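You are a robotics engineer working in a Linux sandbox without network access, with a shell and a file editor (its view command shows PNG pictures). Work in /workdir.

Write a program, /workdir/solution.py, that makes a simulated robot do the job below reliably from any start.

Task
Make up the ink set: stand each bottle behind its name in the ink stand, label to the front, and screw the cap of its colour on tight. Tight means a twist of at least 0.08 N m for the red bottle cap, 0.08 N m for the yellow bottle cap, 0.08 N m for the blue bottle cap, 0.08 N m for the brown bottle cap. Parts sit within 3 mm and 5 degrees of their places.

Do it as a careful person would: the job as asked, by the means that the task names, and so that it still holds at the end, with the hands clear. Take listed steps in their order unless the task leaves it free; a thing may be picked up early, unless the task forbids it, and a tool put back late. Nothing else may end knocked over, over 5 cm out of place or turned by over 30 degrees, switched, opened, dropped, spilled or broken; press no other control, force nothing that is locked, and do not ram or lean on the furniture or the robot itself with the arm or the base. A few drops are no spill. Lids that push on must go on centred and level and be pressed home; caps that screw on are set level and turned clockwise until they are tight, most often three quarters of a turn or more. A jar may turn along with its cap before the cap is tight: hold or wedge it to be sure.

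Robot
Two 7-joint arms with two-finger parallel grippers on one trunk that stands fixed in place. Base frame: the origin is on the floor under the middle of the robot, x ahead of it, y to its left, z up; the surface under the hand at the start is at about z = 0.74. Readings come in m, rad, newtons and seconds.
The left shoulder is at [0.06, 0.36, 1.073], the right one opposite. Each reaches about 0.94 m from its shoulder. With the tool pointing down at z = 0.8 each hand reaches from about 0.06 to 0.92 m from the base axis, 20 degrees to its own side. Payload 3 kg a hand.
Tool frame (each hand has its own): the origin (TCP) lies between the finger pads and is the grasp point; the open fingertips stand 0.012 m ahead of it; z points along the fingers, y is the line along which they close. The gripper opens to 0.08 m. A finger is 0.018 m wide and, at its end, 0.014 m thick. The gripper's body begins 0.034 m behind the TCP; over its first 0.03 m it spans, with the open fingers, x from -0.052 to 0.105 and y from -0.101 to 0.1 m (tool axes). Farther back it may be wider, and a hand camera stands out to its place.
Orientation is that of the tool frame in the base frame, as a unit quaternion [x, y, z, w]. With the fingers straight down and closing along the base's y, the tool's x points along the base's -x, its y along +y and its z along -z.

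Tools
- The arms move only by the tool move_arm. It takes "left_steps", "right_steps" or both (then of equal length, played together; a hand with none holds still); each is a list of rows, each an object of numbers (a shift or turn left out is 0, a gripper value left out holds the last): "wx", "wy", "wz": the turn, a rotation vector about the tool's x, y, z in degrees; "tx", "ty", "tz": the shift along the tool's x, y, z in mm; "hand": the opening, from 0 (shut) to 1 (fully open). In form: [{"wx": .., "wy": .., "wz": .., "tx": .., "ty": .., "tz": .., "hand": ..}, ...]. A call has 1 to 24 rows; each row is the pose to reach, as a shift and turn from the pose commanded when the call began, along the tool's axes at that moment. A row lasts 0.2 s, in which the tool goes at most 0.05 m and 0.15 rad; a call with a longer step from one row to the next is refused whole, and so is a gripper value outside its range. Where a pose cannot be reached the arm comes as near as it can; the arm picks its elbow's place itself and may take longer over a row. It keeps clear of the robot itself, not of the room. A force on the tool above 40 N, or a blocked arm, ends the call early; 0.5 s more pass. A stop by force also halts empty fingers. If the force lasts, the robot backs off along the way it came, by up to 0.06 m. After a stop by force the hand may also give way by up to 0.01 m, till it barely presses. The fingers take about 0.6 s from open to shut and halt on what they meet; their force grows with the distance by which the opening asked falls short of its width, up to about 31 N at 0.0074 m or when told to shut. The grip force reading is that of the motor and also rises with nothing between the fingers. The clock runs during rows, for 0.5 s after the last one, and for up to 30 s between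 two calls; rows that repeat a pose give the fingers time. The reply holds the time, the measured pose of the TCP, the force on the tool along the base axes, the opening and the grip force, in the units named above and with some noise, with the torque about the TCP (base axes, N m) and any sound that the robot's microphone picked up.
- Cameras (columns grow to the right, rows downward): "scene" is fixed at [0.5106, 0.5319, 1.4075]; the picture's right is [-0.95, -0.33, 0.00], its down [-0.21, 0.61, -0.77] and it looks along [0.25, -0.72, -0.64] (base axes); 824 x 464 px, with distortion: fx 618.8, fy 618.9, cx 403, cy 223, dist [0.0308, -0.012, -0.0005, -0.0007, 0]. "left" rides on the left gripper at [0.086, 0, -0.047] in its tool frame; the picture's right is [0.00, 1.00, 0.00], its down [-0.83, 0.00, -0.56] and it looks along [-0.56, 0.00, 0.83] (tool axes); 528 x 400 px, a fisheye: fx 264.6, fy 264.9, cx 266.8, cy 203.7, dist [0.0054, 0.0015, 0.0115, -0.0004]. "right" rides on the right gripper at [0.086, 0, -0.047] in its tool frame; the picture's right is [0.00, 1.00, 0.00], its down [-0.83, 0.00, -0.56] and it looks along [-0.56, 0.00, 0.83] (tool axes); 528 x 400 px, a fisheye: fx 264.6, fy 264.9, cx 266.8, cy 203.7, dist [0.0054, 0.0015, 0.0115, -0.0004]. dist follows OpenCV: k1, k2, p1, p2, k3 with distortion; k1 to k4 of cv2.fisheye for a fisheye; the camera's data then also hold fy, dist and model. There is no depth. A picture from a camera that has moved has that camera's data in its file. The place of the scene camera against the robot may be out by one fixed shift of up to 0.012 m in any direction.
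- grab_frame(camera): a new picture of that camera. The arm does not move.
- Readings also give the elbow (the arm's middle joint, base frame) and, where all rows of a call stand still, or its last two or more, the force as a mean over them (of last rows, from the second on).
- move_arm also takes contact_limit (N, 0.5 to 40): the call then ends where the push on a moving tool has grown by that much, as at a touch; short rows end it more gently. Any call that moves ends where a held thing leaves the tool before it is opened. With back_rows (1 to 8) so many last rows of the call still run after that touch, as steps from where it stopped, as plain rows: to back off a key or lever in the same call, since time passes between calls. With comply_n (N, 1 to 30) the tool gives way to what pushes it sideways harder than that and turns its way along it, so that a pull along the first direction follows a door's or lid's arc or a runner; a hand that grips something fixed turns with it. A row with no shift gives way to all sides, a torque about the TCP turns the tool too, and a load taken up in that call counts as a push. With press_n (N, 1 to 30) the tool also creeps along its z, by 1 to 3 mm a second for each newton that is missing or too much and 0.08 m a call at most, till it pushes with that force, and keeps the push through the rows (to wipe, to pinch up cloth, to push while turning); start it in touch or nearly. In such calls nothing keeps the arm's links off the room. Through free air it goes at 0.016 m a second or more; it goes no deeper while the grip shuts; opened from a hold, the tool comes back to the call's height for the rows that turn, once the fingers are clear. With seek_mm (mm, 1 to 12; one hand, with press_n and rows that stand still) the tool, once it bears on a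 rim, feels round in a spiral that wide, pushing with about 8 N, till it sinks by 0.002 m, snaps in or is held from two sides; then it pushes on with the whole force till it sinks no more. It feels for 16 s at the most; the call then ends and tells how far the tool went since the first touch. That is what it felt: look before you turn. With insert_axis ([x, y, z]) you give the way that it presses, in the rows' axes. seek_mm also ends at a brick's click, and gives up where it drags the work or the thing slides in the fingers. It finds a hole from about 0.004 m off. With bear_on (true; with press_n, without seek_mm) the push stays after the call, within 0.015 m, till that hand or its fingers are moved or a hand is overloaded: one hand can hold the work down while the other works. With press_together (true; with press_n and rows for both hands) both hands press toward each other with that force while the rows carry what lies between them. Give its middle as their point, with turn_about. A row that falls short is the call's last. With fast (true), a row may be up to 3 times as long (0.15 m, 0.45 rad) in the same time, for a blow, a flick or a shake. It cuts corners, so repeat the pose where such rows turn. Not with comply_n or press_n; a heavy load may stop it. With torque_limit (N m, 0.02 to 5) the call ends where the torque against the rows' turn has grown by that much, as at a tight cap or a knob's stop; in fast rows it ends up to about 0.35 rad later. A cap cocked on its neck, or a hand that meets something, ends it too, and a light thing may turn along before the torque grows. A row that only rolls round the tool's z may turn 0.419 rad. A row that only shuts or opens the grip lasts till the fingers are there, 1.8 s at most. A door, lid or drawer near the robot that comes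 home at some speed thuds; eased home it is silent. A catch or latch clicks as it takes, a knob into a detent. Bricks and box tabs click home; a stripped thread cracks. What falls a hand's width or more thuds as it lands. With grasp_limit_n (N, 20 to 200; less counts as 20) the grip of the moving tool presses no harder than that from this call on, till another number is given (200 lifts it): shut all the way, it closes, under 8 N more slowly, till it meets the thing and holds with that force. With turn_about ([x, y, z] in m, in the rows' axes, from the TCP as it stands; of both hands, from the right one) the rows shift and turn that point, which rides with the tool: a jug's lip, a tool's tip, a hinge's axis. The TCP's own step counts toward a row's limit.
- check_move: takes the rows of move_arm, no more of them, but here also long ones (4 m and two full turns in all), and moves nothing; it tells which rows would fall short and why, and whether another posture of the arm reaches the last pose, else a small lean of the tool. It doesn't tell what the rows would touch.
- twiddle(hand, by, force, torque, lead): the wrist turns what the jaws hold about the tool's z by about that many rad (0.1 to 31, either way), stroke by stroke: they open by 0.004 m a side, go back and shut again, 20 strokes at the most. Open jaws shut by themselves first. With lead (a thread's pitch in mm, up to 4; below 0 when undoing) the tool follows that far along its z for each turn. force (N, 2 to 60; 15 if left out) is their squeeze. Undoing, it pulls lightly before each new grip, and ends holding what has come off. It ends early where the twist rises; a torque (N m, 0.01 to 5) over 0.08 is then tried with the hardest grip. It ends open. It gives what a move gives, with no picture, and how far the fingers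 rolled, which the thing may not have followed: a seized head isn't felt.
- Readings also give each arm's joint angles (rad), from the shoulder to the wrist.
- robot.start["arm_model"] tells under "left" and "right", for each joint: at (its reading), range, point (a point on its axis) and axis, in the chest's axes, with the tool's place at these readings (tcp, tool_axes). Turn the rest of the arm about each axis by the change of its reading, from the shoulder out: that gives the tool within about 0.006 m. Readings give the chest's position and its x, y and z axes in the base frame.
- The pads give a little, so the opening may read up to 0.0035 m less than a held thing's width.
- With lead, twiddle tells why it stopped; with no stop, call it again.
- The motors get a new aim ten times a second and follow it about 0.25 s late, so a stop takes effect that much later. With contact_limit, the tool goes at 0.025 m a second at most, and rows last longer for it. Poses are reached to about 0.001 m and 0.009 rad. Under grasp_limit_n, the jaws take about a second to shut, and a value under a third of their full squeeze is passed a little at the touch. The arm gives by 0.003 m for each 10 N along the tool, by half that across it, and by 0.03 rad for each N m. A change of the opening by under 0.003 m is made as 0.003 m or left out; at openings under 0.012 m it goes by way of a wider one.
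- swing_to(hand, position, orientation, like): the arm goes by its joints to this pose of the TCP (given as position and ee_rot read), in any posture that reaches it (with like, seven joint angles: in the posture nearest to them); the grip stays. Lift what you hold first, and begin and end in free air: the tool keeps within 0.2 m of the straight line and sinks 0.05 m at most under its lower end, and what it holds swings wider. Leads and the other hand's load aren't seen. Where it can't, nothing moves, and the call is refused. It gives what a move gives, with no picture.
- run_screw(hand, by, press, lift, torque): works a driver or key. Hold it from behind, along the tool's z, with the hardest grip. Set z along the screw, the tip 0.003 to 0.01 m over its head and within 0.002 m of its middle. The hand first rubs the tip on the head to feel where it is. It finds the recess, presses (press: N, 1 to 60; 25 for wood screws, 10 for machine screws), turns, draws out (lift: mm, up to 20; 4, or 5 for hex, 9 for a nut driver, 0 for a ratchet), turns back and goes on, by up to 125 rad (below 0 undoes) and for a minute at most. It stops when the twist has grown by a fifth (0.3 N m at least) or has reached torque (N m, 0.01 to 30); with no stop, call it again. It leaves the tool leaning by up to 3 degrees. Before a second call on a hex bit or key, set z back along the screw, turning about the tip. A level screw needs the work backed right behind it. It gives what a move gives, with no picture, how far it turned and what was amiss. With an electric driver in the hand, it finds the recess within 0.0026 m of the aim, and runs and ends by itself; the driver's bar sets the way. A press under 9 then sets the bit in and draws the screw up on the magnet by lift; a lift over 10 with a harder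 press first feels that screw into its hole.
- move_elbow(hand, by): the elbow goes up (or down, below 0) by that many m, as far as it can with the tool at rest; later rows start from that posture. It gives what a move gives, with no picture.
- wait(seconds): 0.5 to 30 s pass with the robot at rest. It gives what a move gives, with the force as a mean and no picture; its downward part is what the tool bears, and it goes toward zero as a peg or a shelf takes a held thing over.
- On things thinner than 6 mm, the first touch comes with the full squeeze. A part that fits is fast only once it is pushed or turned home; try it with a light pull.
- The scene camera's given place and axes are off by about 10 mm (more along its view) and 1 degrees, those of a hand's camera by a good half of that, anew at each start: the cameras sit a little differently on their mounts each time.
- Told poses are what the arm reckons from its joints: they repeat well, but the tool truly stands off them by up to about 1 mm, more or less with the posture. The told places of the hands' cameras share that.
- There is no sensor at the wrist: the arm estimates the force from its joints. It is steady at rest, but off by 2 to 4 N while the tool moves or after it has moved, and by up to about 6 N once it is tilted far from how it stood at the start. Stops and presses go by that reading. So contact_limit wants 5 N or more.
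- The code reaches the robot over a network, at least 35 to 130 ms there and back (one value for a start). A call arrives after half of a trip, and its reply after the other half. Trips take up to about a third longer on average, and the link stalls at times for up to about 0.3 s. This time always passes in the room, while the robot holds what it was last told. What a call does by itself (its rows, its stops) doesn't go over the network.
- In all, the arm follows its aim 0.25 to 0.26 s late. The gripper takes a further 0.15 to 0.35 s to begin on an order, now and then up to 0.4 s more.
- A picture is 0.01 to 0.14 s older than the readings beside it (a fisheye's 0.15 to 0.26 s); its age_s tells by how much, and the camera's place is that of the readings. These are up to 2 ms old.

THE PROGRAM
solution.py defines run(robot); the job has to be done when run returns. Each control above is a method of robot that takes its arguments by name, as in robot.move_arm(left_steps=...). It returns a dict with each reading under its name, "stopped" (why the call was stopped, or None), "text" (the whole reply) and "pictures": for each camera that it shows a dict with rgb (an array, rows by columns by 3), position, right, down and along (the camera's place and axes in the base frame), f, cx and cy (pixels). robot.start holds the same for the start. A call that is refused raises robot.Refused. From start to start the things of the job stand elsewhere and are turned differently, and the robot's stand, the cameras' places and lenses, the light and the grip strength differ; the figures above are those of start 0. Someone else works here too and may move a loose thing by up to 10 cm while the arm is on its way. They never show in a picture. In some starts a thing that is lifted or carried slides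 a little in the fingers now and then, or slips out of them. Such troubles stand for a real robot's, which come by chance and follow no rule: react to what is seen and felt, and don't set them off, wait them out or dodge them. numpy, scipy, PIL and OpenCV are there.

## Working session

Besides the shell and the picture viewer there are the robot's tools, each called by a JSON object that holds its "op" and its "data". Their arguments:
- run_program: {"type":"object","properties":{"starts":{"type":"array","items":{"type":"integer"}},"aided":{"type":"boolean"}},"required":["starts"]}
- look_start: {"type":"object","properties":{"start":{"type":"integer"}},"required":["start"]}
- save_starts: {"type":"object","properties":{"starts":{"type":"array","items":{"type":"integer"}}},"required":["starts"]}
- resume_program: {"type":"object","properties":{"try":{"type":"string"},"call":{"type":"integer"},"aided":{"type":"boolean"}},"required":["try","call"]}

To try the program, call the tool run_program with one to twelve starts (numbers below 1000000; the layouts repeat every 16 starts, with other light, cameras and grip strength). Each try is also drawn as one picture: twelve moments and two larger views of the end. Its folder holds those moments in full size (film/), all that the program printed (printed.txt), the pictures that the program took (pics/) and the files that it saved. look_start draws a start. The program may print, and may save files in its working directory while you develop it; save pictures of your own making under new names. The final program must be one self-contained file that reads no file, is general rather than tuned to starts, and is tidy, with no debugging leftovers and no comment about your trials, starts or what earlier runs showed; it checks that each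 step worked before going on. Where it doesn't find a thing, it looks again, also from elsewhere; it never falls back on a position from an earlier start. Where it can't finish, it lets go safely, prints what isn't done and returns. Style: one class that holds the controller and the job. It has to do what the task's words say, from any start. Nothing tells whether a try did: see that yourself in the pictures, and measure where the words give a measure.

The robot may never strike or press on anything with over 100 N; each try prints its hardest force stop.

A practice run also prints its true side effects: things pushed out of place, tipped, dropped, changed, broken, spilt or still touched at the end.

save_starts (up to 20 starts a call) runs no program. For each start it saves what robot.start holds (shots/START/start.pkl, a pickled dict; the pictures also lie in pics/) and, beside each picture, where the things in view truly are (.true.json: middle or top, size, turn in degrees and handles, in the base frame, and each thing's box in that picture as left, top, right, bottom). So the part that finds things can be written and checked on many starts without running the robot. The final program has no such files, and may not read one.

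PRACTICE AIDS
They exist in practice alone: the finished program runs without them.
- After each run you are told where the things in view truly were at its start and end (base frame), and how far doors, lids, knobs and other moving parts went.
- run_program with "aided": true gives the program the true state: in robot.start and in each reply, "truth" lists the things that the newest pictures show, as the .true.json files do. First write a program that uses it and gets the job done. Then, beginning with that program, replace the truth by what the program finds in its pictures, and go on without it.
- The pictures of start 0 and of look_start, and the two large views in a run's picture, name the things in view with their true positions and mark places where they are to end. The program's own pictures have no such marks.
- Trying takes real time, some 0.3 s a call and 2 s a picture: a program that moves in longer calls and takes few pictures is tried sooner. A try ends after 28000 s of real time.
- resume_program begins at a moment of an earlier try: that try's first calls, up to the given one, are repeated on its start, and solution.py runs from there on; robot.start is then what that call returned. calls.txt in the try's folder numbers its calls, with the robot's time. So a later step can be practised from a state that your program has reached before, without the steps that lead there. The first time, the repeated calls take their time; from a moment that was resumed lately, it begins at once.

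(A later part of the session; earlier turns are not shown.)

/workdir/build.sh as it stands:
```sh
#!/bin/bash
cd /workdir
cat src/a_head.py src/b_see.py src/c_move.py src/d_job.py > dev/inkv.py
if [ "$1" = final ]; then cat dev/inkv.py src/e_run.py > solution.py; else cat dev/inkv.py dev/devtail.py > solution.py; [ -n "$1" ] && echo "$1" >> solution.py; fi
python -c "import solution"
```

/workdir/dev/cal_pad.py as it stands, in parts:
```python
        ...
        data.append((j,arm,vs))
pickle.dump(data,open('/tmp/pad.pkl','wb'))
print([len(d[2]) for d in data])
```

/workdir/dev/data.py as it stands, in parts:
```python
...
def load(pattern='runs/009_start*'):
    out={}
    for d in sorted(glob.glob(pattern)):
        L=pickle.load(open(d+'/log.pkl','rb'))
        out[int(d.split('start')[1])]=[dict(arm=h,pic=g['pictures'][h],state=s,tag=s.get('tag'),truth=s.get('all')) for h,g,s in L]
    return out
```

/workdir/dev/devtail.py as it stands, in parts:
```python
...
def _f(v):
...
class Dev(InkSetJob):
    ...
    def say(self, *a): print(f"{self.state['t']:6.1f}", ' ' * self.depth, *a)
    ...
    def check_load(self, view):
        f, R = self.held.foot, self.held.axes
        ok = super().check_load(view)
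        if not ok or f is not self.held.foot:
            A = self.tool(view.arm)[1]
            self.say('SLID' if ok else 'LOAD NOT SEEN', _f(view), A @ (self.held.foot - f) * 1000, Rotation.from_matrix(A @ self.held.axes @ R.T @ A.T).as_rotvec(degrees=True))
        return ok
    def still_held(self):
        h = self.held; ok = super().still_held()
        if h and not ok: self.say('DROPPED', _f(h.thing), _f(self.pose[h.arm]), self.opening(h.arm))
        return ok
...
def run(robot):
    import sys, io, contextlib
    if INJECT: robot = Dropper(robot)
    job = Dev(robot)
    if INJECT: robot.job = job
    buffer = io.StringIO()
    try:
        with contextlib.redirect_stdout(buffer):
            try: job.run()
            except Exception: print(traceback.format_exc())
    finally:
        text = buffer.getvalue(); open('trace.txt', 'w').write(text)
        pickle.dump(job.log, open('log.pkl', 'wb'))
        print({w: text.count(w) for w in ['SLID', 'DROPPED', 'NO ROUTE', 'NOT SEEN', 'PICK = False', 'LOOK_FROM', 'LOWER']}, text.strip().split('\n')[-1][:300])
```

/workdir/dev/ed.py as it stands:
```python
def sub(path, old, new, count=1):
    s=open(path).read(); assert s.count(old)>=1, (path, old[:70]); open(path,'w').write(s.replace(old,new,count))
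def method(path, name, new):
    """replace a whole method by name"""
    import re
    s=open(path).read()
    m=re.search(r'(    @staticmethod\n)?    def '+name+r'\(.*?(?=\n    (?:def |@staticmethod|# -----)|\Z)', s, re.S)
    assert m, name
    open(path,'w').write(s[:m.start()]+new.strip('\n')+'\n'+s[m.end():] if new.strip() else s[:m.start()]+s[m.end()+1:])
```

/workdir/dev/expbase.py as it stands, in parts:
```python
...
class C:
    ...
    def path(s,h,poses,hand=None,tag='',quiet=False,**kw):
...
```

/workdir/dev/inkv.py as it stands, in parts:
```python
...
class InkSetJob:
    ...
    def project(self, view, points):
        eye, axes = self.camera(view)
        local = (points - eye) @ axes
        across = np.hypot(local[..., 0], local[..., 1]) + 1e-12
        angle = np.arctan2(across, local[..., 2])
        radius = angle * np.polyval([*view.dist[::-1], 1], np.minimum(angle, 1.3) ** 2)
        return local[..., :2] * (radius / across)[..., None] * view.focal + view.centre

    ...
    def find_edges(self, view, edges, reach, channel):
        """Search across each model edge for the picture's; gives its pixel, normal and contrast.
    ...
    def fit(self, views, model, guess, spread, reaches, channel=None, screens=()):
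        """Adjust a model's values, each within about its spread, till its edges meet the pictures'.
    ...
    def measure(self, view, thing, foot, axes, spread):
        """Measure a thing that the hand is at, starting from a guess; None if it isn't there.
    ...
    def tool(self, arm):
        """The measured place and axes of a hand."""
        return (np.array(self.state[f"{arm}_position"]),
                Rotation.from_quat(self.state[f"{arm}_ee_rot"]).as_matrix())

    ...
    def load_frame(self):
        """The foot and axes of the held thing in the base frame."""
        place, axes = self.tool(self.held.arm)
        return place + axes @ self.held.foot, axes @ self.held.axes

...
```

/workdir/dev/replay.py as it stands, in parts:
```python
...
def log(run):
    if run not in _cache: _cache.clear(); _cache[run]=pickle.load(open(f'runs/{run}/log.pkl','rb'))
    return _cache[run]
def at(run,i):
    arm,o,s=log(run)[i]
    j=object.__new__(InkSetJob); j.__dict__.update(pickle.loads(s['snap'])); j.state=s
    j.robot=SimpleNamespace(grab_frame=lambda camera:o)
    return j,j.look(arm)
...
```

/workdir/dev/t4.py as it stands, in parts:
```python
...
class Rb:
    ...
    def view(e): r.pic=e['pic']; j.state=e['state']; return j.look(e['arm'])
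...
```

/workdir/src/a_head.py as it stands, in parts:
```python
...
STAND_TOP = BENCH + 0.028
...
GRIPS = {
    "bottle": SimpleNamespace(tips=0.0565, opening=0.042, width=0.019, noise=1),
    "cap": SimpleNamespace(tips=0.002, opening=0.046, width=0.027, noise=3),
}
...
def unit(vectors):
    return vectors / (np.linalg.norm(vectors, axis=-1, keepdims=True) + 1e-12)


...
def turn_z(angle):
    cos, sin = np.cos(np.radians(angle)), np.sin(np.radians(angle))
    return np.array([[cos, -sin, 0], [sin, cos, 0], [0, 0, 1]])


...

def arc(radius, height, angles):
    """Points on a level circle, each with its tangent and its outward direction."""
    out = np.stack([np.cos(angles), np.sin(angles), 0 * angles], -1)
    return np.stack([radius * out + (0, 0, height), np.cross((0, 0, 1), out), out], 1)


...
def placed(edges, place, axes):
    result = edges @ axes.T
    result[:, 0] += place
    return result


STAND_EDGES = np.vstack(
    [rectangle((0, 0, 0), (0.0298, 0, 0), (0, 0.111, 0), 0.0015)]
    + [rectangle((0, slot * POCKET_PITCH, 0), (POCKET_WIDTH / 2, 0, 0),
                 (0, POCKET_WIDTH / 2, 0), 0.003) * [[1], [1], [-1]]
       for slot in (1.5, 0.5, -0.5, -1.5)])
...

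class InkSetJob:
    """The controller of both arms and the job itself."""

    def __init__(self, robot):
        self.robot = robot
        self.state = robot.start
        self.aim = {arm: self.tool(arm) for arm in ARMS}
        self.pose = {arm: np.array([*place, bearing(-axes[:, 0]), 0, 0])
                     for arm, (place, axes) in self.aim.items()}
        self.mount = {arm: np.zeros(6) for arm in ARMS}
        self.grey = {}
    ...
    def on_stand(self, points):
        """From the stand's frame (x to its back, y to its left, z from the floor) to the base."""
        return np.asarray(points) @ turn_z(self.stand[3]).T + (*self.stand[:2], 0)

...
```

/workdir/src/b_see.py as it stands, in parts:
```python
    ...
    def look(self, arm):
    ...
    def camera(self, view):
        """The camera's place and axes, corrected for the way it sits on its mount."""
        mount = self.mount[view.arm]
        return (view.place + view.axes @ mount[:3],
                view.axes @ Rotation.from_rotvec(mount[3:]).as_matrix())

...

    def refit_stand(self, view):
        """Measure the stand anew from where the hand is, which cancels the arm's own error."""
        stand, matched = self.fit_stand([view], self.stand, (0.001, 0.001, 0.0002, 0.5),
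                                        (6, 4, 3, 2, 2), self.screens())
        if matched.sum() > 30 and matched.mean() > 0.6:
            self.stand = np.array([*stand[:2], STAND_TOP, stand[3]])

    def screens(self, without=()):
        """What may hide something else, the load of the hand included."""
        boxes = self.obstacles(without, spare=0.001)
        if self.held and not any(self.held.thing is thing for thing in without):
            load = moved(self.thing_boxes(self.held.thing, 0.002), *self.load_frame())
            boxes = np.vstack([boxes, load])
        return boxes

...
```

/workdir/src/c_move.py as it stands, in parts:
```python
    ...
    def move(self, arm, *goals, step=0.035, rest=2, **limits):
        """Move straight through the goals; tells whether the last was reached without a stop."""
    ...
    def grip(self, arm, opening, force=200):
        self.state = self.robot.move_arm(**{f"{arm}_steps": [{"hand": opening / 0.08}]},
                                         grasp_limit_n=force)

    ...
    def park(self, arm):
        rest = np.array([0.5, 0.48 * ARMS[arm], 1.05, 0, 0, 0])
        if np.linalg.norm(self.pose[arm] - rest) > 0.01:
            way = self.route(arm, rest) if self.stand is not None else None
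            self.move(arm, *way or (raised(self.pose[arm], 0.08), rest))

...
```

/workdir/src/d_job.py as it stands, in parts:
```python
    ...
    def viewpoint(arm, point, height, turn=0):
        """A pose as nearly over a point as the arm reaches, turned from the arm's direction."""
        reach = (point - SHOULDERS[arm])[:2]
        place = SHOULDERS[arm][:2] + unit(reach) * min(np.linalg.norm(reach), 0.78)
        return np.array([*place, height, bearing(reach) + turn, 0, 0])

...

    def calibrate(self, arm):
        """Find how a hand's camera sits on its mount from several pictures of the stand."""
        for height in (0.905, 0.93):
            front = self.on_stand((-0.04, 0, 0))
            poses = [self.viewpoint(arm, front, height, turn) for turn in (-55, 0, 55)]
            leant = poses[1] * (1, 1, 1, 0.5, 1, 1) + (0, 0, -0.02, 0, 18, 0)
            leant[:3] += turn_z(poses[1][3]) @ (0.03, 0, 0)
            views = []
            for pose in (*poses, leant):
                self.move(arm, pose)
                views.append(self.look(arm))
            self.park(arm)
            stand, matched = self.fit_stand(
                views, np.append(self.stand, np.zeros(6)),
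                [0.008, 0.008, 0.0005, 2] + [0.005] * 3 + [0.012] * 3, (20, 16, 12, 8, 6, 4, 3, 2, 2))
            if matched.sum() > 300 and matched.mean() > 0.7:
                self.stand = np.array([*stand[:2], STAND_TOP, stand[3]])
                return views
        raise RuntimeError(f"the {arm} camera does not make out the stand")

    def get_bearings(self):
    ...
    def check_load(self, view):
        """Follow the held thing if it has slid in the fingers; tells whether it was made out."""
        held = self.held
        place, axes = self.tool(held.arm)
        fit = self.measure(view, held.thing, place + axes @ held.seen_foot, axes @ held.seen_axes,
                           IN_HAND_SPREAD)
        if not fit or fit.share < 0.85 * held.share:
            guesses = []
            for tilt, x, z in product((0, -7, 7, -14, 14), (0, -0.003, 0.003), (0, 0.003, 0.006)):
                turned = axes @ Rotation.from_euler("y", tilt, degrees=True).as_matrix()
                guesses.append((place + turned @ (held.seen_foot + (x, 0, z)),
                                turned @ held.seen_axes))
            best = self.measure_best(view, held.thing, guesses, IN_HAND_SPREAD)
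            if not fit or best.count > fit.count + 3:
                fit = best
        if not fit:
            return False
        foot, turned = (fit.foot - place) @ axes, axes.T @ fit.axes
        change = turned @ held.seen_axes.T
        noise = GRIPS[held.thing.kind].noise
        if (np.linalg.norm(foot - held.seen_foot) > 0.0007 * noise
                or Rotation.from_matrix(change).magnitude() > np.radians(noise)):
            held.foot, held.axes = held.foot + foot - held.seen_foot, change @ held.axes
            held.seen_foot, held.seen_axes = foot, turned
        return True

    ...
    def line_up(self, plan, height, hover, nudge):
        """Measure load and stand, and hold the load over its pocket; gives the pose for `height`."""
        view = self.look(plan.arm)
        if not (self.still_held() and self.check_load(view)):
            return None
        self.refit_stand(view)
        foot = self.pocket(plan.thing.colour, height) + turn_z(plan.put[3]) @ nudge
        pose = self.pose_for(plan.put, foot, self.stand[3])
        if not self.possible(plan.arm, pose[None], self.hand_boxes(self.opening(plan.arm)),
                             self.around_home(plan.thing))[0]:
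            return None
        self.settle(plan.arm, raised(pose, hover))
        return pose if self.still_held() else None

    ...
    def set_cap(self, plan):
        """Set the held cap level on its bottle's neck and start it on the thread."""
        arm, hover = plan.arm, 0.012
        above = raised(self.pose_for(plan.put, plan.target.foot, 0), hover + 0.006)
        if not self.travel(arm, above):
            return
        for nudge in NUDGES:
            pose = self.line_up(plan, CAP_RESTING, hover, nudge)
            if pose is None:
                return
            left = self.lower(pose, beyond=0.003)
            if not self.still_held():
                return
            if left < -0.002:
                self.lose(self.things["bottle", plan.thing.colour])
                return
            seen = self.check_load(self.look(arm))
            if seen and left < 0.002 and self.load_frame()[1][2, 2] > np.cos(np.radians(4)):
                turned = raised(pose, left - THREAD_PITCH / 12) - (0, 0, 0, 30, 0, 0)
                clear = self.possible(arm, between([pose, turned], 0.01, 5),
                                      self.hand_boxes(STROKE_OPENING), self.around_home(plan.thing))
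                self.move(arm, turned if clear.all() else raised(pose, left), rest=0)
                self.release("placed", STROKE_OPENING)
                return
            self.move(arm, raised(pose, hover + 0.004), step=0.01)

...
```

View /workdir/pics/m.png

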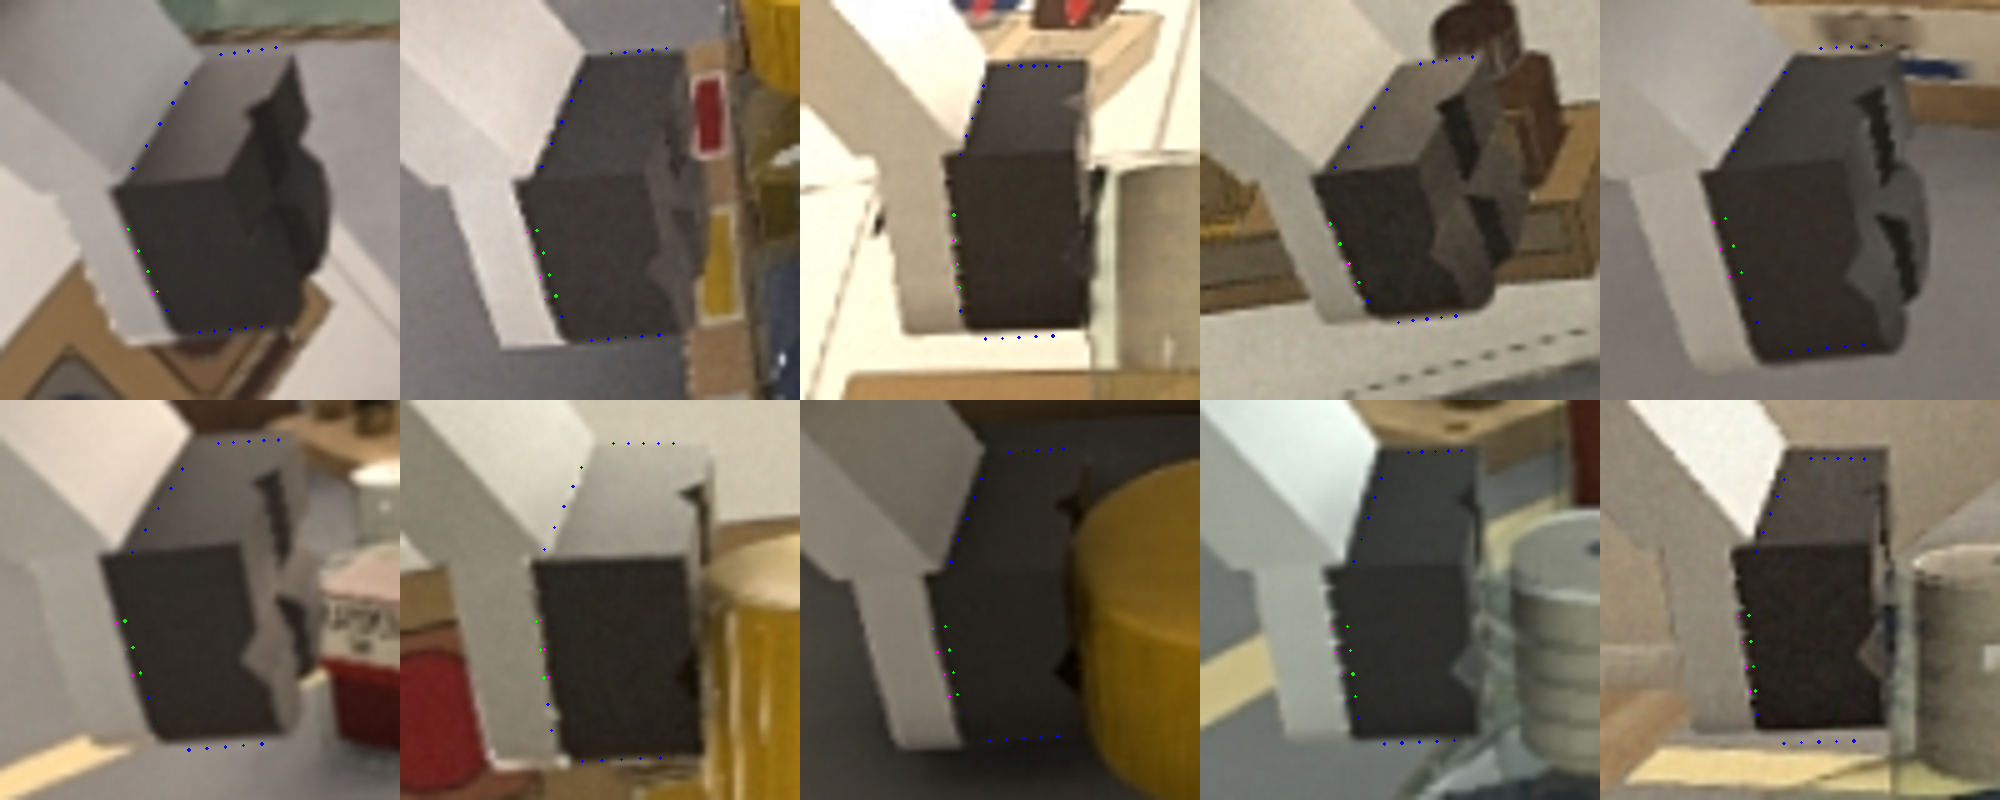

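```bash
cd /workdir && cat > dev/cal_pad3.py <<'E'
import sys,copy; sys.path.insert(0,'dev')
from replay import *
from scipy.optimize import least_squares
data=pickle.load(open('/tmp/pad.pkl','rb'))
for d in data:
    for v in d[2]: v.rgb=v.rgb.astype(np.float32)
g=np.array([(-.0074,.0076,-.0063),(.0106,.0085,-.0051),(.0075,.0097,.0106),(.0063,.001,.0113),(-.0114,.0012,-.0043)])
E_=[(0,1,(0,.5,-1)),(1,2,(0,1,0)),(2,3,(0,0,1)),(0,4,(-1,0,-1))]
def edges(g,v):
    e=[]
    for a,b,out in E_:
        for s in np.linspace(.2,.8,5): e.append([g[a]+s*(g[b]-g[a])+(0,v.half,0),unit(g[b]-g[a]),-np.array(out,float)])
    e=np.array(e); e=np.vstack([e,e*(1,-1,1)])
    return placed(e,*v.tool)
cal={}
for j,arm,vs in data:
    run=vs[0].run; cal[run,arm]=[at(run,i)[1] for i in (range(2,6) if arm=='right' else range(6,10))]
    for k,v in enumerate(cal[run,arm]): v.k=k; v.tones=None
def refit(j,arm,vs,g):
    pads=[copy.copy(v) for v in vs]
    for p in pads: p.hand=(); p.e=edges(g,p)
    def model(values,view):
        j.mount[arm]=values[4:10]
        if hasattr(view,'e'): return view.e
        return placed(STAND_EDGES,values[:3]+values[10:].reshape(-1,3)[view.k],turn_z(values[3]))
    val,m=j.fit(cal[vs[0].run,arm]+pads,model,np.r_[j.stand,j.mount[arm],np.zeros(12)],[.008,.008,.0001,2]+[.005]*3+[.012]*3+[.0005]*12,(8,6,4,3,2,2),(.5,.3,.2))
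    j.mount[arm]=val[4:10]; return val,m
old={(vs[0].run,arm):j.mount[arm].copy() for j,arm,vs in data}
for it in range(3):
    for j,arm,vs in data:
        val,m=refit(j,arm,vs,g)
        if it==2: print(vs[0].run,arm,val[:4]*[1e3,1e3,1e3,1],(val[4:10]-old[vs[0].run,arm])*1000,val[10:]*1000,round(m.mean(),2))
    obs=[(j,v,*j.find_edges(v,edges(g,v),2,(.5,.3,.2))) for j,arm,vs in data for v in vs]
    g0=g.copy()
    def res(p,raw=False):
        G=p[:15].reshape(5,3)/1000
        r=np.array([((j.project(v,edges(G,v)[:,0])-px)*n).sum(-1)*(c>4) for j,v,px,n,c in obs])
        return r if raw else np.concatenate([r.ravel(),(p-g0.ravel()*1000)/.5])
    p=least_squares(res,g.ravel()*1000,loss='cauchy',f_scale=.7,max_nfev=5).x; g=p.reshape(5,3)/1000
    r=res(p,True); print(p.reshape(5,3).round(2).tolist(), np.median(abs(r).reshape(-1,8,5),axis=(0,2)))
half=np.array([o[1].half for o in obs])
for lo,hi in ((.039,.05),(.022,.03),(.02,.022),(.017,.02),(.012,.015),(.008,.011)):
    k=(half>lo)&(half<hi); print(lo,k.sum(),np.median(r[k].reshape(-1,8,5),axis=(0,2)))
print('mean mount',np.mean([j.mount[arm] for j,arm,vs in data],0)*1000, 'mean change',np.mean([j.mount[arm]-old[vs[0].run,arm] for j,arm,vs in data],0)*1000)
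pickle.dump((g,{(vs[0].run,arm):j.mount[arm] for j,arm,vs in data}),open('/tmp/padfit.pkl','wb'))
E
time python dev/cal_pad3.py
```

```text
[[-7.38, 7.63, -6.29], [10.2, 8.71, -4.87], [7.23, 9.81, 10.74], [6.21, 1.01, 11.32], [-11.04, 1.0, -4.49]] [0.4  0.4  0.31 0.17 0.35 0.41 0.33 0.22]
[[-7.4, 7.64, -6.31], [10.17, 8.74, -4.88], [7.17, 9.84, 10.76], [6.13, 1.02, 11.35], [-10.95, 0.93, -4.56]] [0.4  0.4  0.31 0.16 0.36 0.41 0.33 0.21]
013_start19 left [781.13  30.38 768.01   0.05] [-0.26  0.53  0.15  1.83  0.2  -0.14] [-0.21  0.1  -0.13  0.07 -0.19  0.19  0.11  0.13 -0.1   0.03 -0.04  0.33] 0.92
013_start19 right [780.34  30.51 768.    -0.01] [-0.91  0.92  0.78  3.74  1.63  0.06] [-0.34 -0.46 -0.1  -0.07  0.05 -0.1   0.13  0.57 -0.14  0.28 -0.17  0.3 ] 0.91
013_start28 left [880.34  30.62 767.97   0.12] [-0.54 -0.04 -0.07 -1.58  1.98 -2.35] [-0.18  0.   -0.16 -0.01 -0.04 -0.16  0.34  0.24 -0.19 -0.15 -0.2  -0.36] 0.93
013_start28 right [880.33  29.89 767.99  -0.17] [ 0.25 -0.03  0.38 -0.37 -0.75  1.93] [-0.11 -0.17  0.18  0.1  -0.03 -0.1  -0.15  0.05 -0.27  0.17  0.15 -0.07] 0.89
014_start20 left [780.03 129.41 767.97  -0.06] [ 0.01  0.01  0.07 -0.79 -0.78  0.25] [-0.2  -0.04 -0.22  0.14 -0.17 -0.16  0.11  0.17 -0.28 -0.05  0.03 -0.14] 0.93
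014_start20 right [780.16 130.64 767.98  -0.17] [-0.5  -0.57  0.4  -1.89  0.54  1.11] [-0.3  -0.09 -0.09  0.2  -0.09 -0.06  0.05  0.16 -0.17  0.05  0.02 -0.15] 0.95
014_start21 left [780.39  29.53 767.97  -0.12] [ 0.56  0.1  -0.13 -0.01 -2.87  2.5 ] [ 0.02 -0.19  0.02 -0.19 -0.   -0.31  0.2  -0.04 -0.26 -0.04  0.23 -0.11] 0.95
014_start21 right [780.15  31.66 768.06   0.03] [-0.27  1.61  0.31  6.99 -1.48  3.49] [-0.36 -0.24  0.12  0.2  -0.09  0.4   0.11  0.25  0.15  0.05  0.09  0.91] 0.91
014_start22 left [729.89  29.67 767.95  -0.05] [ 0.12 -0.56 -0.41 -3.42 -1.28  0.9 ] [-0.03  0.06 -0.43  0.05 -0.1  -0.06  0.23 -0.04 -0.43 -0.24  0.09 -0.45] 0.91
014_start22 right [730.46  29.22 767.98  -0.17] [-0.96  0.43  0.65  1.79  2.14 -1.55] [-0.35 -0.29 -0.33  0.08 -0.03 -0.11  0.07  0.58 -0.19  0.2  -0.25  0.08] 0.87
014_start23 left [829.78  29.27 767.94   0.13] [ 0.75  0.09  0.05 -1.47 -1.87  0.91] [-0.04 -0.48  0.05 -0.13 -0.18 -0.37  0.18  0.46 -0.66 -0.01  0.2  -0.43] 0.91
014_start23 right [830.07  29.61 767.96  -0.18] [ 0.67  0.15 -0.04 -0.38 -1.98  3.51] [ 0.35 -0.23  0.18 -0.13 -0.08 -0.48 -0.18  0.04 -0.35 -0.03  0.28 -0.35] 0.91
015_start24 left [779.68  79.06 768.    -0.06] [-0.98  0.68  0.33  3.05  2.98 -2.79] [-0.35  0.15 -0.23  0.03  0.05 -0.09  0.32  0.11 -0.05  0.01 -0.3   0.32] 0.95
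015_start24 right [780.61  79.67 767.92  -0.36] [ 0.5  -1.38  1.1  -2.67 -3.36  5.14] [-0.14  0.01 -0.58 -0.01 -0.23 -0.36  0.1  -0.18 -0.55  0.05  0.4  -0.46] 0.91
015_start25 left [730.56 -19.88 767.95  -0.02] [-0.24 -0.09 -0.3  -1.51  1.19 -1.73] [-0.   -0.07 -0.29 -0.08  0.06 -0.24  0.35  0.06 -0.48 -0.26 -0.06 -0.32] 0.96
015_start25 right [729.92 -19.68 767.96   0.02] [-0.5   0.3   0.91  1.53 -0.1   0.16] [-0.52 -0.33 -0.16  0.17 -0.08 -0.33  0.03  0.51 -0.35  0.32 -0.09 -0.16] 0.92
015_start26 left [780.27 -19.77 767.94   0.03] [-0.22  0.23  0.14 -0.58  0.79 -0.55] [-0.25 -0.3  -0.41  0.1   0.14 -0.35  0.12  0.16 -0.29  0.03 -0.01 -0.36] 0.93
015_start26 right [780.34 -18.82 767.96  -0.2 ] [-0.78 -0.36  0.93  0.75  0.7   0.8 ] [-0.52 -0.16 -0.23 -0.07 -0.1  -0.32  0.34  0.32 -0.22  0.26 -0.06 -0.17] 0.94
015_start27 left [780.55  80.29 767.97   0.18] [-0.33  0.29 -0.06 -0.22  1.03 -0.59] [-0.26 -0.17 -0.17  0.14  0.16 -0.23  0.24  0.06 -0.32 -0.12 -0.04 -0.11] 0.92
015_start27 right [780.78  80.37 768.01  -0.25] [ 2.73 -0.21 -0.46  2.81 -3.44  0.64] [ 0.61  0.27  0.88 -0.27 -0.32 -0.42 -0.31 -0.14 -0.15 -0.02  0.19 -0.07] 0.9
[[-7.41, 7.64, -6.34], [10.18, 8.74, -4.92], [7.15, 9.85, 10.74], [6.07, 1.03, 11.36], [-10.89, 0.88, -4.61]] [0.4  0.4  0.32 0.16 0.36 0.41 0.33 0.21]
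0.039 60 [ 0.23 -0.1  -0.04  0.    0.02 -0.13  0.1  -0.03]
0.022 54 [ 0.26  0.18  0.02  0.   -0.05  0.06  0.19  0.  ]
0.02 39 [ 0.01  0.02 -0.02  0.   -0.03  0.12  0.01  0.  ]
0.017 44 [-0.22 -0.08 -0.07  0.   -0.03  0.15  0.12  0.  ]
0.012 52 [-0.02  0.12  0.    0.   -0.22 -0.1   0.    0.  ]
0.008 37 [-0.17 -0.11 -0.14  0.   -0.11  0.05  0.06  0.  ]
mean mount [-0.55 -0.7  -0.5   1.82 -1.95 -0.37] mean change [-0.05  0.1   0.24  0.38 -0.24  0.59]
real	0m29.060s
user	0m29.571s
sys	0m0.834s
```

```bash
cd /workdir && cat > dev/cal_pad4.py <<'E'
import sys,copy,glob,os; sys.path.insert(0,'dev')
from replay import *
g,M=pickle.load(open('/tmp/padfit.pkl','rb'))
allr={0:[],1:[]}
for run in sorted({k[0] for k in M}):
    out={}
    for i,(arm,o,s) in enumerate(log(run)):
        snap=pickle.loads(s['snap'])
        if not snap['held']: continue
        j,v=at(run,i); h=j.held; th=h.thing; place,axes=j.tool(arm); r=[]
        for new in (0,1):
            if new: j.mount[arm]=M[run,arm]
            foot,ax=j.load_frame()
            f=j.measure(v,th,foot,ax,(0.002,0.002,0.002,0.01,2,4))
            if f: f=j.measure(v,th,f.foot,f.axes,(0.002,0.002,0.002,0.01,2,4))
            y=((f.foot+f.axes[:,2]*(GRIPS[th.kind].tips+.008)-place)@axes)[1]*1000 if f and f.count>10 else np.nan
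            r.append(y); allr[new].append((th.kind=='cap',y))
        out.setdefault((arm,th.kind),[]).append(r)
    print(run,{k:np.nanmedian(v,0) for k,v in out.items()})
for n in (0,1):
    a=np.array(allr[n]); print(n,[ (np.nanmean(a[a[:,0]==c,1]),np.nanstd(a[a[:,0]==c,1])) for c in (0,1)])
E
time python dev/cal_pad4.py 2>&1 | grep -v Warn
```

```text
013_start19 {('left', 'bottle'): array([ 0.04, -0.2 ]), ('left', 'cap'): array([ 0.24, -0.  ]), ('right', 'cap'): array([1.08, 0.32])}
013_start28 {('left', 'bottle'): array([-0.5 , -0.77]), ('right', 'bottle'): array([0.72, 0.79]), ('right', 'cap'): array([0.29, 0.38]), ('left', 'cap'): array([0.24, 0.01])}
014_start20 {('left', 'bottle'): array([-0.25, -0.33]), ('left', 'cap'): array([-0.04, -0.1 ]), ('right', 'cap'): array([0.55, 0.09])}
014_start21 {('left', 'bottle'): array([-0.18,  0.02]), ('left', 'cap'): array([-0.06,  0.13]), ('right', 'cap'): array([0.71, 0.18])}
014_start22 {('left', 'bottle'): array([-0.09, -0.13]), ('left', 'cap'): array([0.04, 0.  ]), ('right', 'cap'): array([0.79, 0.07])}
014_start23 {('left', 'bottle'): array([-0.91, -0.36]), ('left', 'cap'): array([-0.38,  0.17]), ('right', 'cap'): array([-0.38, -0.07])}
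015_start24 {('left', 'bottle'): array([ 0.49, -0.1 ]), ('right', 'cap'): array([0.09, 0.06])}
015_start25 {('left', 'bottle'): array([0.07, 0.03]), ('right', 'bottle'): array([ 0.33, -0.2 ])}
015_start26 {('left', 'bottle'): array([-0.11, -0.23]), ('right', 'bottle'): array([ 0.53, -0.17])}
015_start27 {('left', 'bottle'): array([-0.  , -0.21]), ('left', 'cap'): array([0.24, 0.1 ]), ('right', 'cap'): array([-2.26,  0.04])}
0 [(np.float64(-0.03308627094001569), np.float64(0.5284552607811427)), (np.float64(0.09500931869106982), np.float64(0.6434036536181659))]
1 [(np.float64(-0.12270811686159169), np.float64(0.5218755203318892)), (np.float64(0.0606558196861359), np.float64(0.22001031651287625))]
real	0m6.360s
user	0m6.299s
sys	0m0.236s
```

```bash
cd /workdir && cat > /tmp/e1.py <<'E'
import sys; sys.path.insert(0,'dev')
from ed import *
A,B,C,D=['src/a_head.py','src/b_see.py','src/c_move.py','src/d_job.py']
sub(A,'''def arc(radius''','''def line(start, end, outward):
    """Points on the middle part of a line, each with its tangent and the outward direction."""
    points = np.linspace(start, end, 9)[2:-2]
    return np.stack(np.broadcast_arrays(points, unit(points[1] - points[0]), outward), 1)


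def arc(radius''')
sub(A,'''

class InkSetJob:''','''# The outline of the dark pad on a shut finger, in the tool's frame.
PAD_EDGES = np.vstack([
    line((-0.0074, 0.00764, -0.00634), (0.0102, 0.00874, -0.00492), (0, -0.5, 1)),
    line((0.0102, 0.00874, -0.00492), (0.00715, 0.00985, 0.01074), (0, -1, 0)),
    line((0.00715, 0.00985, 0.01074), (0.0061, 0.001, 0.01136), (0, 0, -1)),
    line((-0.0074, 0.00764, -0.00634), (-0.0109, 0.0009, -0.0046), (1, 0, 1))])


class InkSetJob:''')
method(B,'fit_stand','''
    def fit_mount(self, views, pads):
        """Fit how a camera sits on its mount to the stand and to the pads in its pictures.

        The pads ride with the camera. The stand may seem shifted from one view to the next,
        as the arm's own error differs with its posture. Tells whether the fit is sound.
        """
        stands = [SimpleNamespace(**vars(view), shift=10 + 3 * index)
                  for index, view in enumerate(views)]
        fingers = [SimpleNamespace(**{**vars(view), "hand": (), "shift": None, "edges": edges})
                   for view, edges in zip(views, pads)]

        def model(values, view):
            self.mount[view.arm] = values[4:10]
            if view.shift is None:
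                return view.edges
            return placed(STAND_EDGES, values[:3] + values[view.shift:][:3], turn_z(values[3]))

        spread = [0.008, 0.008, 0.0001, 2] + [0.005] * 3 + [0.012] * 3 + [0.0005] * 3 * len(views)
        guess = np.append(self.stand, np.zeros(len(spread) - 4))
        values, matched = self.fit(stands + fingers, model, guess, spread,
                                   (20, 16, 12, 8, 6, 4, 3, 2, 2), (0.6, 0.3, 0.1))
        self.mount[views[0].arm] = values[4:10]
        sound = (matched.sum() > 400 and matched.mean() > 0.7
                 and matched[-sum(map(len, pads)):].mean() > 0.5)
        if sound:
            self.stand = np.array([*values[:2], STAND_TOP, values[3]])
        return sound
''')
method(B,'refit_stand','''
    def refit_stand(self, view):
        """Measure the stand anew from where the hand is, which cancels the arm's own error."""
        stand, matched = self.fit(
            [view], lambda values, _: placed(STAND_EDGES, values[:3], turn_z(values[3])),
            self.stand, (0.001, 0.001, 0.0002, 0.5), (6, 4, 3, 2, 2), (0.7, 0.3, 0), self.screens())
        if matched.sum() > 30 and matched.mean() > 0.6:
            self.stand = np.array([*stand[:2], STAND_TOP, stand[3]])
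''')
method(D,'calibrate','''
    def calibrate(self, arm):
        """Find how a hand's camera sits on its mount from several pictures of the stand."""
        for height in (0.905, 0.93):
            front = self.on_stand((-0.04, 0, 0))
            poses = [self.viewpoint(arm, front, height, turn) for turn in (-55, 0, 55)]
            leant = poses[1] * (1, 1, 1, 0.5, 1, 1) + (0, 0, -0.02, 0, 18, 0)
            leant[:3] += turn_z(poses[1][3]) @ (0.03, 0, 0)
            views, pads = [], []
            for pose, opening in zip((*poses, leant), (0.08, 0.02, 0.08, 0.04)):
                self.grip(arm, opening)
                self.move(arm, pose)
                views.append(self.look(arm))
                pad = placed(PAD_EDGES, (0, self.opening(arm) / 2, 0), np.eye(3))
                pads.append(placed(np.vstack([pad, pad * (1, -1, 1)]), *self.tool(arm)))
            self.park(arm)
            if self.fit_mount(views, pads):
                return views
        raise RuntimeError(f"the {arm} camera does not make out the stand")
''')
sub(D,'''        if not fit or fit.share < 0.85 * held.share:''','''        if not fit or fit.share < 0.75 * held.share:''')
sub(D,'''            if not fit or best.count > fit.count + 3:''','''            if not fit or best.count > 1.25 * fit.count:''')
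sub(D,'''            seen = self.check_load(self.look(arm))
            if seen and left < 0.002 and self.load_frame()[1][2, 2] > np.cos(np.radians(4)):
''','''            if left < 0.0035:
                # The thread may have taken, and lifting the cap now would lift the bottle.
''')
E
python /tmp/e1.py && ./build.sh && cat > dev/t8.py <<'E'
import sys,glob,os; sys.path.insert(0,'dev')
from replay import *
import time
g,M=pickle.load(open('/tmp/padfit.pkl','rb'))
for run in sorted({k[0] for k in M}):
  for arm,i0 in (('right',2),('left',6)):
    vs=[];pads=[]
    for i in range(i0,i0+4):
        j,v=at(run,i); vs.append(v)
        pad = placed(PAD_EDGES, (0, j.opening(arm) / 2, 0), np.eye(3))
        pads.append(placed(np.vstack([pad, pad * (1, -1, 1)]), *j.tool(arm)))
    t=time.time(); ok=j.fit_mount(vs,pads); print(run,arm,ok,j.stand*[1e3,1e3,1e3,1],(j.mount[arm]-M[run,arm])*1000,round(time.time()-t,1))
E
python dev/t8.py
```

```text
013_start19 right True [780.11  30.36 768.    -0.22] [ 0.44 -0.36 -0.32 -0.97 -2.31  2.74] 0.2
013_start19 left True [781.02  30.41 768.     0.07] [ 0.03 -0.15 -0.17 -0.4  -0.18 -0.35] 0.2
013_start28 right True [880.22  30.08 768.    -0.1 ] [-0.15 -0.14 -0.01 -0.38  1.18 -0.9 ] 0.2
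013_start28 left True [880.4   30.7  768.     0.16] [-0.13  0.09  0.03  0.2   0.8  -0.56] 0.2
014_start20 right True [780.18 130.47 768.    -0.28] [ 0.38 -0.01 -0.18  0.13 -1.9   1.5 ] 0.2
014_start20 left True [780.03 129.4  768.    -0.11] [ 0.04  0.05 -0.09  0.05 -0.33  0.66] 0.2
014_start21 right True [780.13  31.67 768.    -0.05] [ 0.02 -0.32  0.17 -1.11 -0.22  1.03] 0.2
014_start21 left True [780.35  29.6  768.     0.01] [-0.31 -0.12 -0.02 -0.44  1.8  -1.49] 0.2
014_start22 right True [730.    29.36 768.    -0.56] [ 1.22 -0.5  -0.18 -1.   -4.45  4.77] 0.2
014_start22 left True [729.9   29.57 768.    -0.07] [-0.26  0.09  0.04  0.12  0.67  0.52] 0.2
014_start23 right True [830.13  29.66 768.    -0.1 ] [-0.15  0.21 -0.01  0.51  0.59 -0.99] 0.2
014_start23 left True [829.64  29.18 768.     0.  ] [ 0.23 -0.04 -0.26 -0.05 -1.77  1.6 ] 0.2
015_start24 right True [780.43  79.68 768.    -0.06] [-0.55 -0.25 -0.44 -0.38  2.61 -4.14] 0.2
015_start24 left True [779.69  79.06 768.    -0.14] [ 0.2  -0.01 -0.09 -0.26 -1.    1.  ] 0.2
015_start25 right True [729.83 -19.63 768.    -0.03] [ 0.27 -0.12 -0.08 -0.4  -0.87  0.49] 0.2
015_start25 left True [730.63 -19.91 768.    -0.03] [ 0.02  0.12  0.02  0.09 -0.13  0.01] 0.2
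015_start26 right True [780.39 -18.78 768.    -0.13] [ 0.01  0.34 -0.16  0.85  0.2  -1.03] 0.2
015_start26 left True [780.16 -19.82 768.     0.04] [-0.18 -0.09 -0.15 -0.35  0.29  0.07] 0.2
015_start27 right True [780.77  80.54 768.    -0.2 ] [-0.2   0.18 -0.07  0.34  1.6  -0.32] 0.2
015_start27 left True [780.43  80.31 768.    -0.07] [ 0.45 -0.28 -0.2  -0.69 -2.39  3.47] 0.2
```

```bash
cd /workdir && cat > /tmp/e2.py <<'E'
import sys; sys.path.insert(0,'dev')
from ed import *
T='dev/devtail.py'
sub(T,'''        ok = super().check_load(view)
''','''        ok = super().check_load(view)
        now = self.true_in_hand(self.held.thing, view.arm)
        if now is not None and self.gripped is not None:
            d = self.tool(view.arm)[1] @ (now[0] - self.gripped[0]) * 1000
            if np.linalg.norm(d) > 1.8 or now[1] > 2: self.say('TRUE SLIDE', _f(self.held.thing), _f(view), d, 'tilt', now[1])
''')
sub(T,'''    def still_held(self):''','''    def true_in_hand(self, thing, arm):
        name = thing.colour if thing.kind == 'cap' else dict(red='madder', yellow='weld', blue='woad', brown='walnut')[thing.colour]
        T = [t for t in self.log[-1][1].get('truth', []) if t['name'].startswith(name)]
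        p, R = self.tool(arm)
        return ((np.array(T[0]['centre']) - p) @ R, T[0]['tilt']) if T else None
    def take_measure(self, arm, thing):
        r = super().take_measure(arm, thing); self.gripped = self.true_in_hand(thing, arm); return r
    def still_held(self):''')
sub(T,"['SLID', 'DROPPED',","['SLID ', 'TRUE SLIDE', 'DROPPED',")
E
python /tmp/e2.py && ./build.sh
```

```text
(no output)
```

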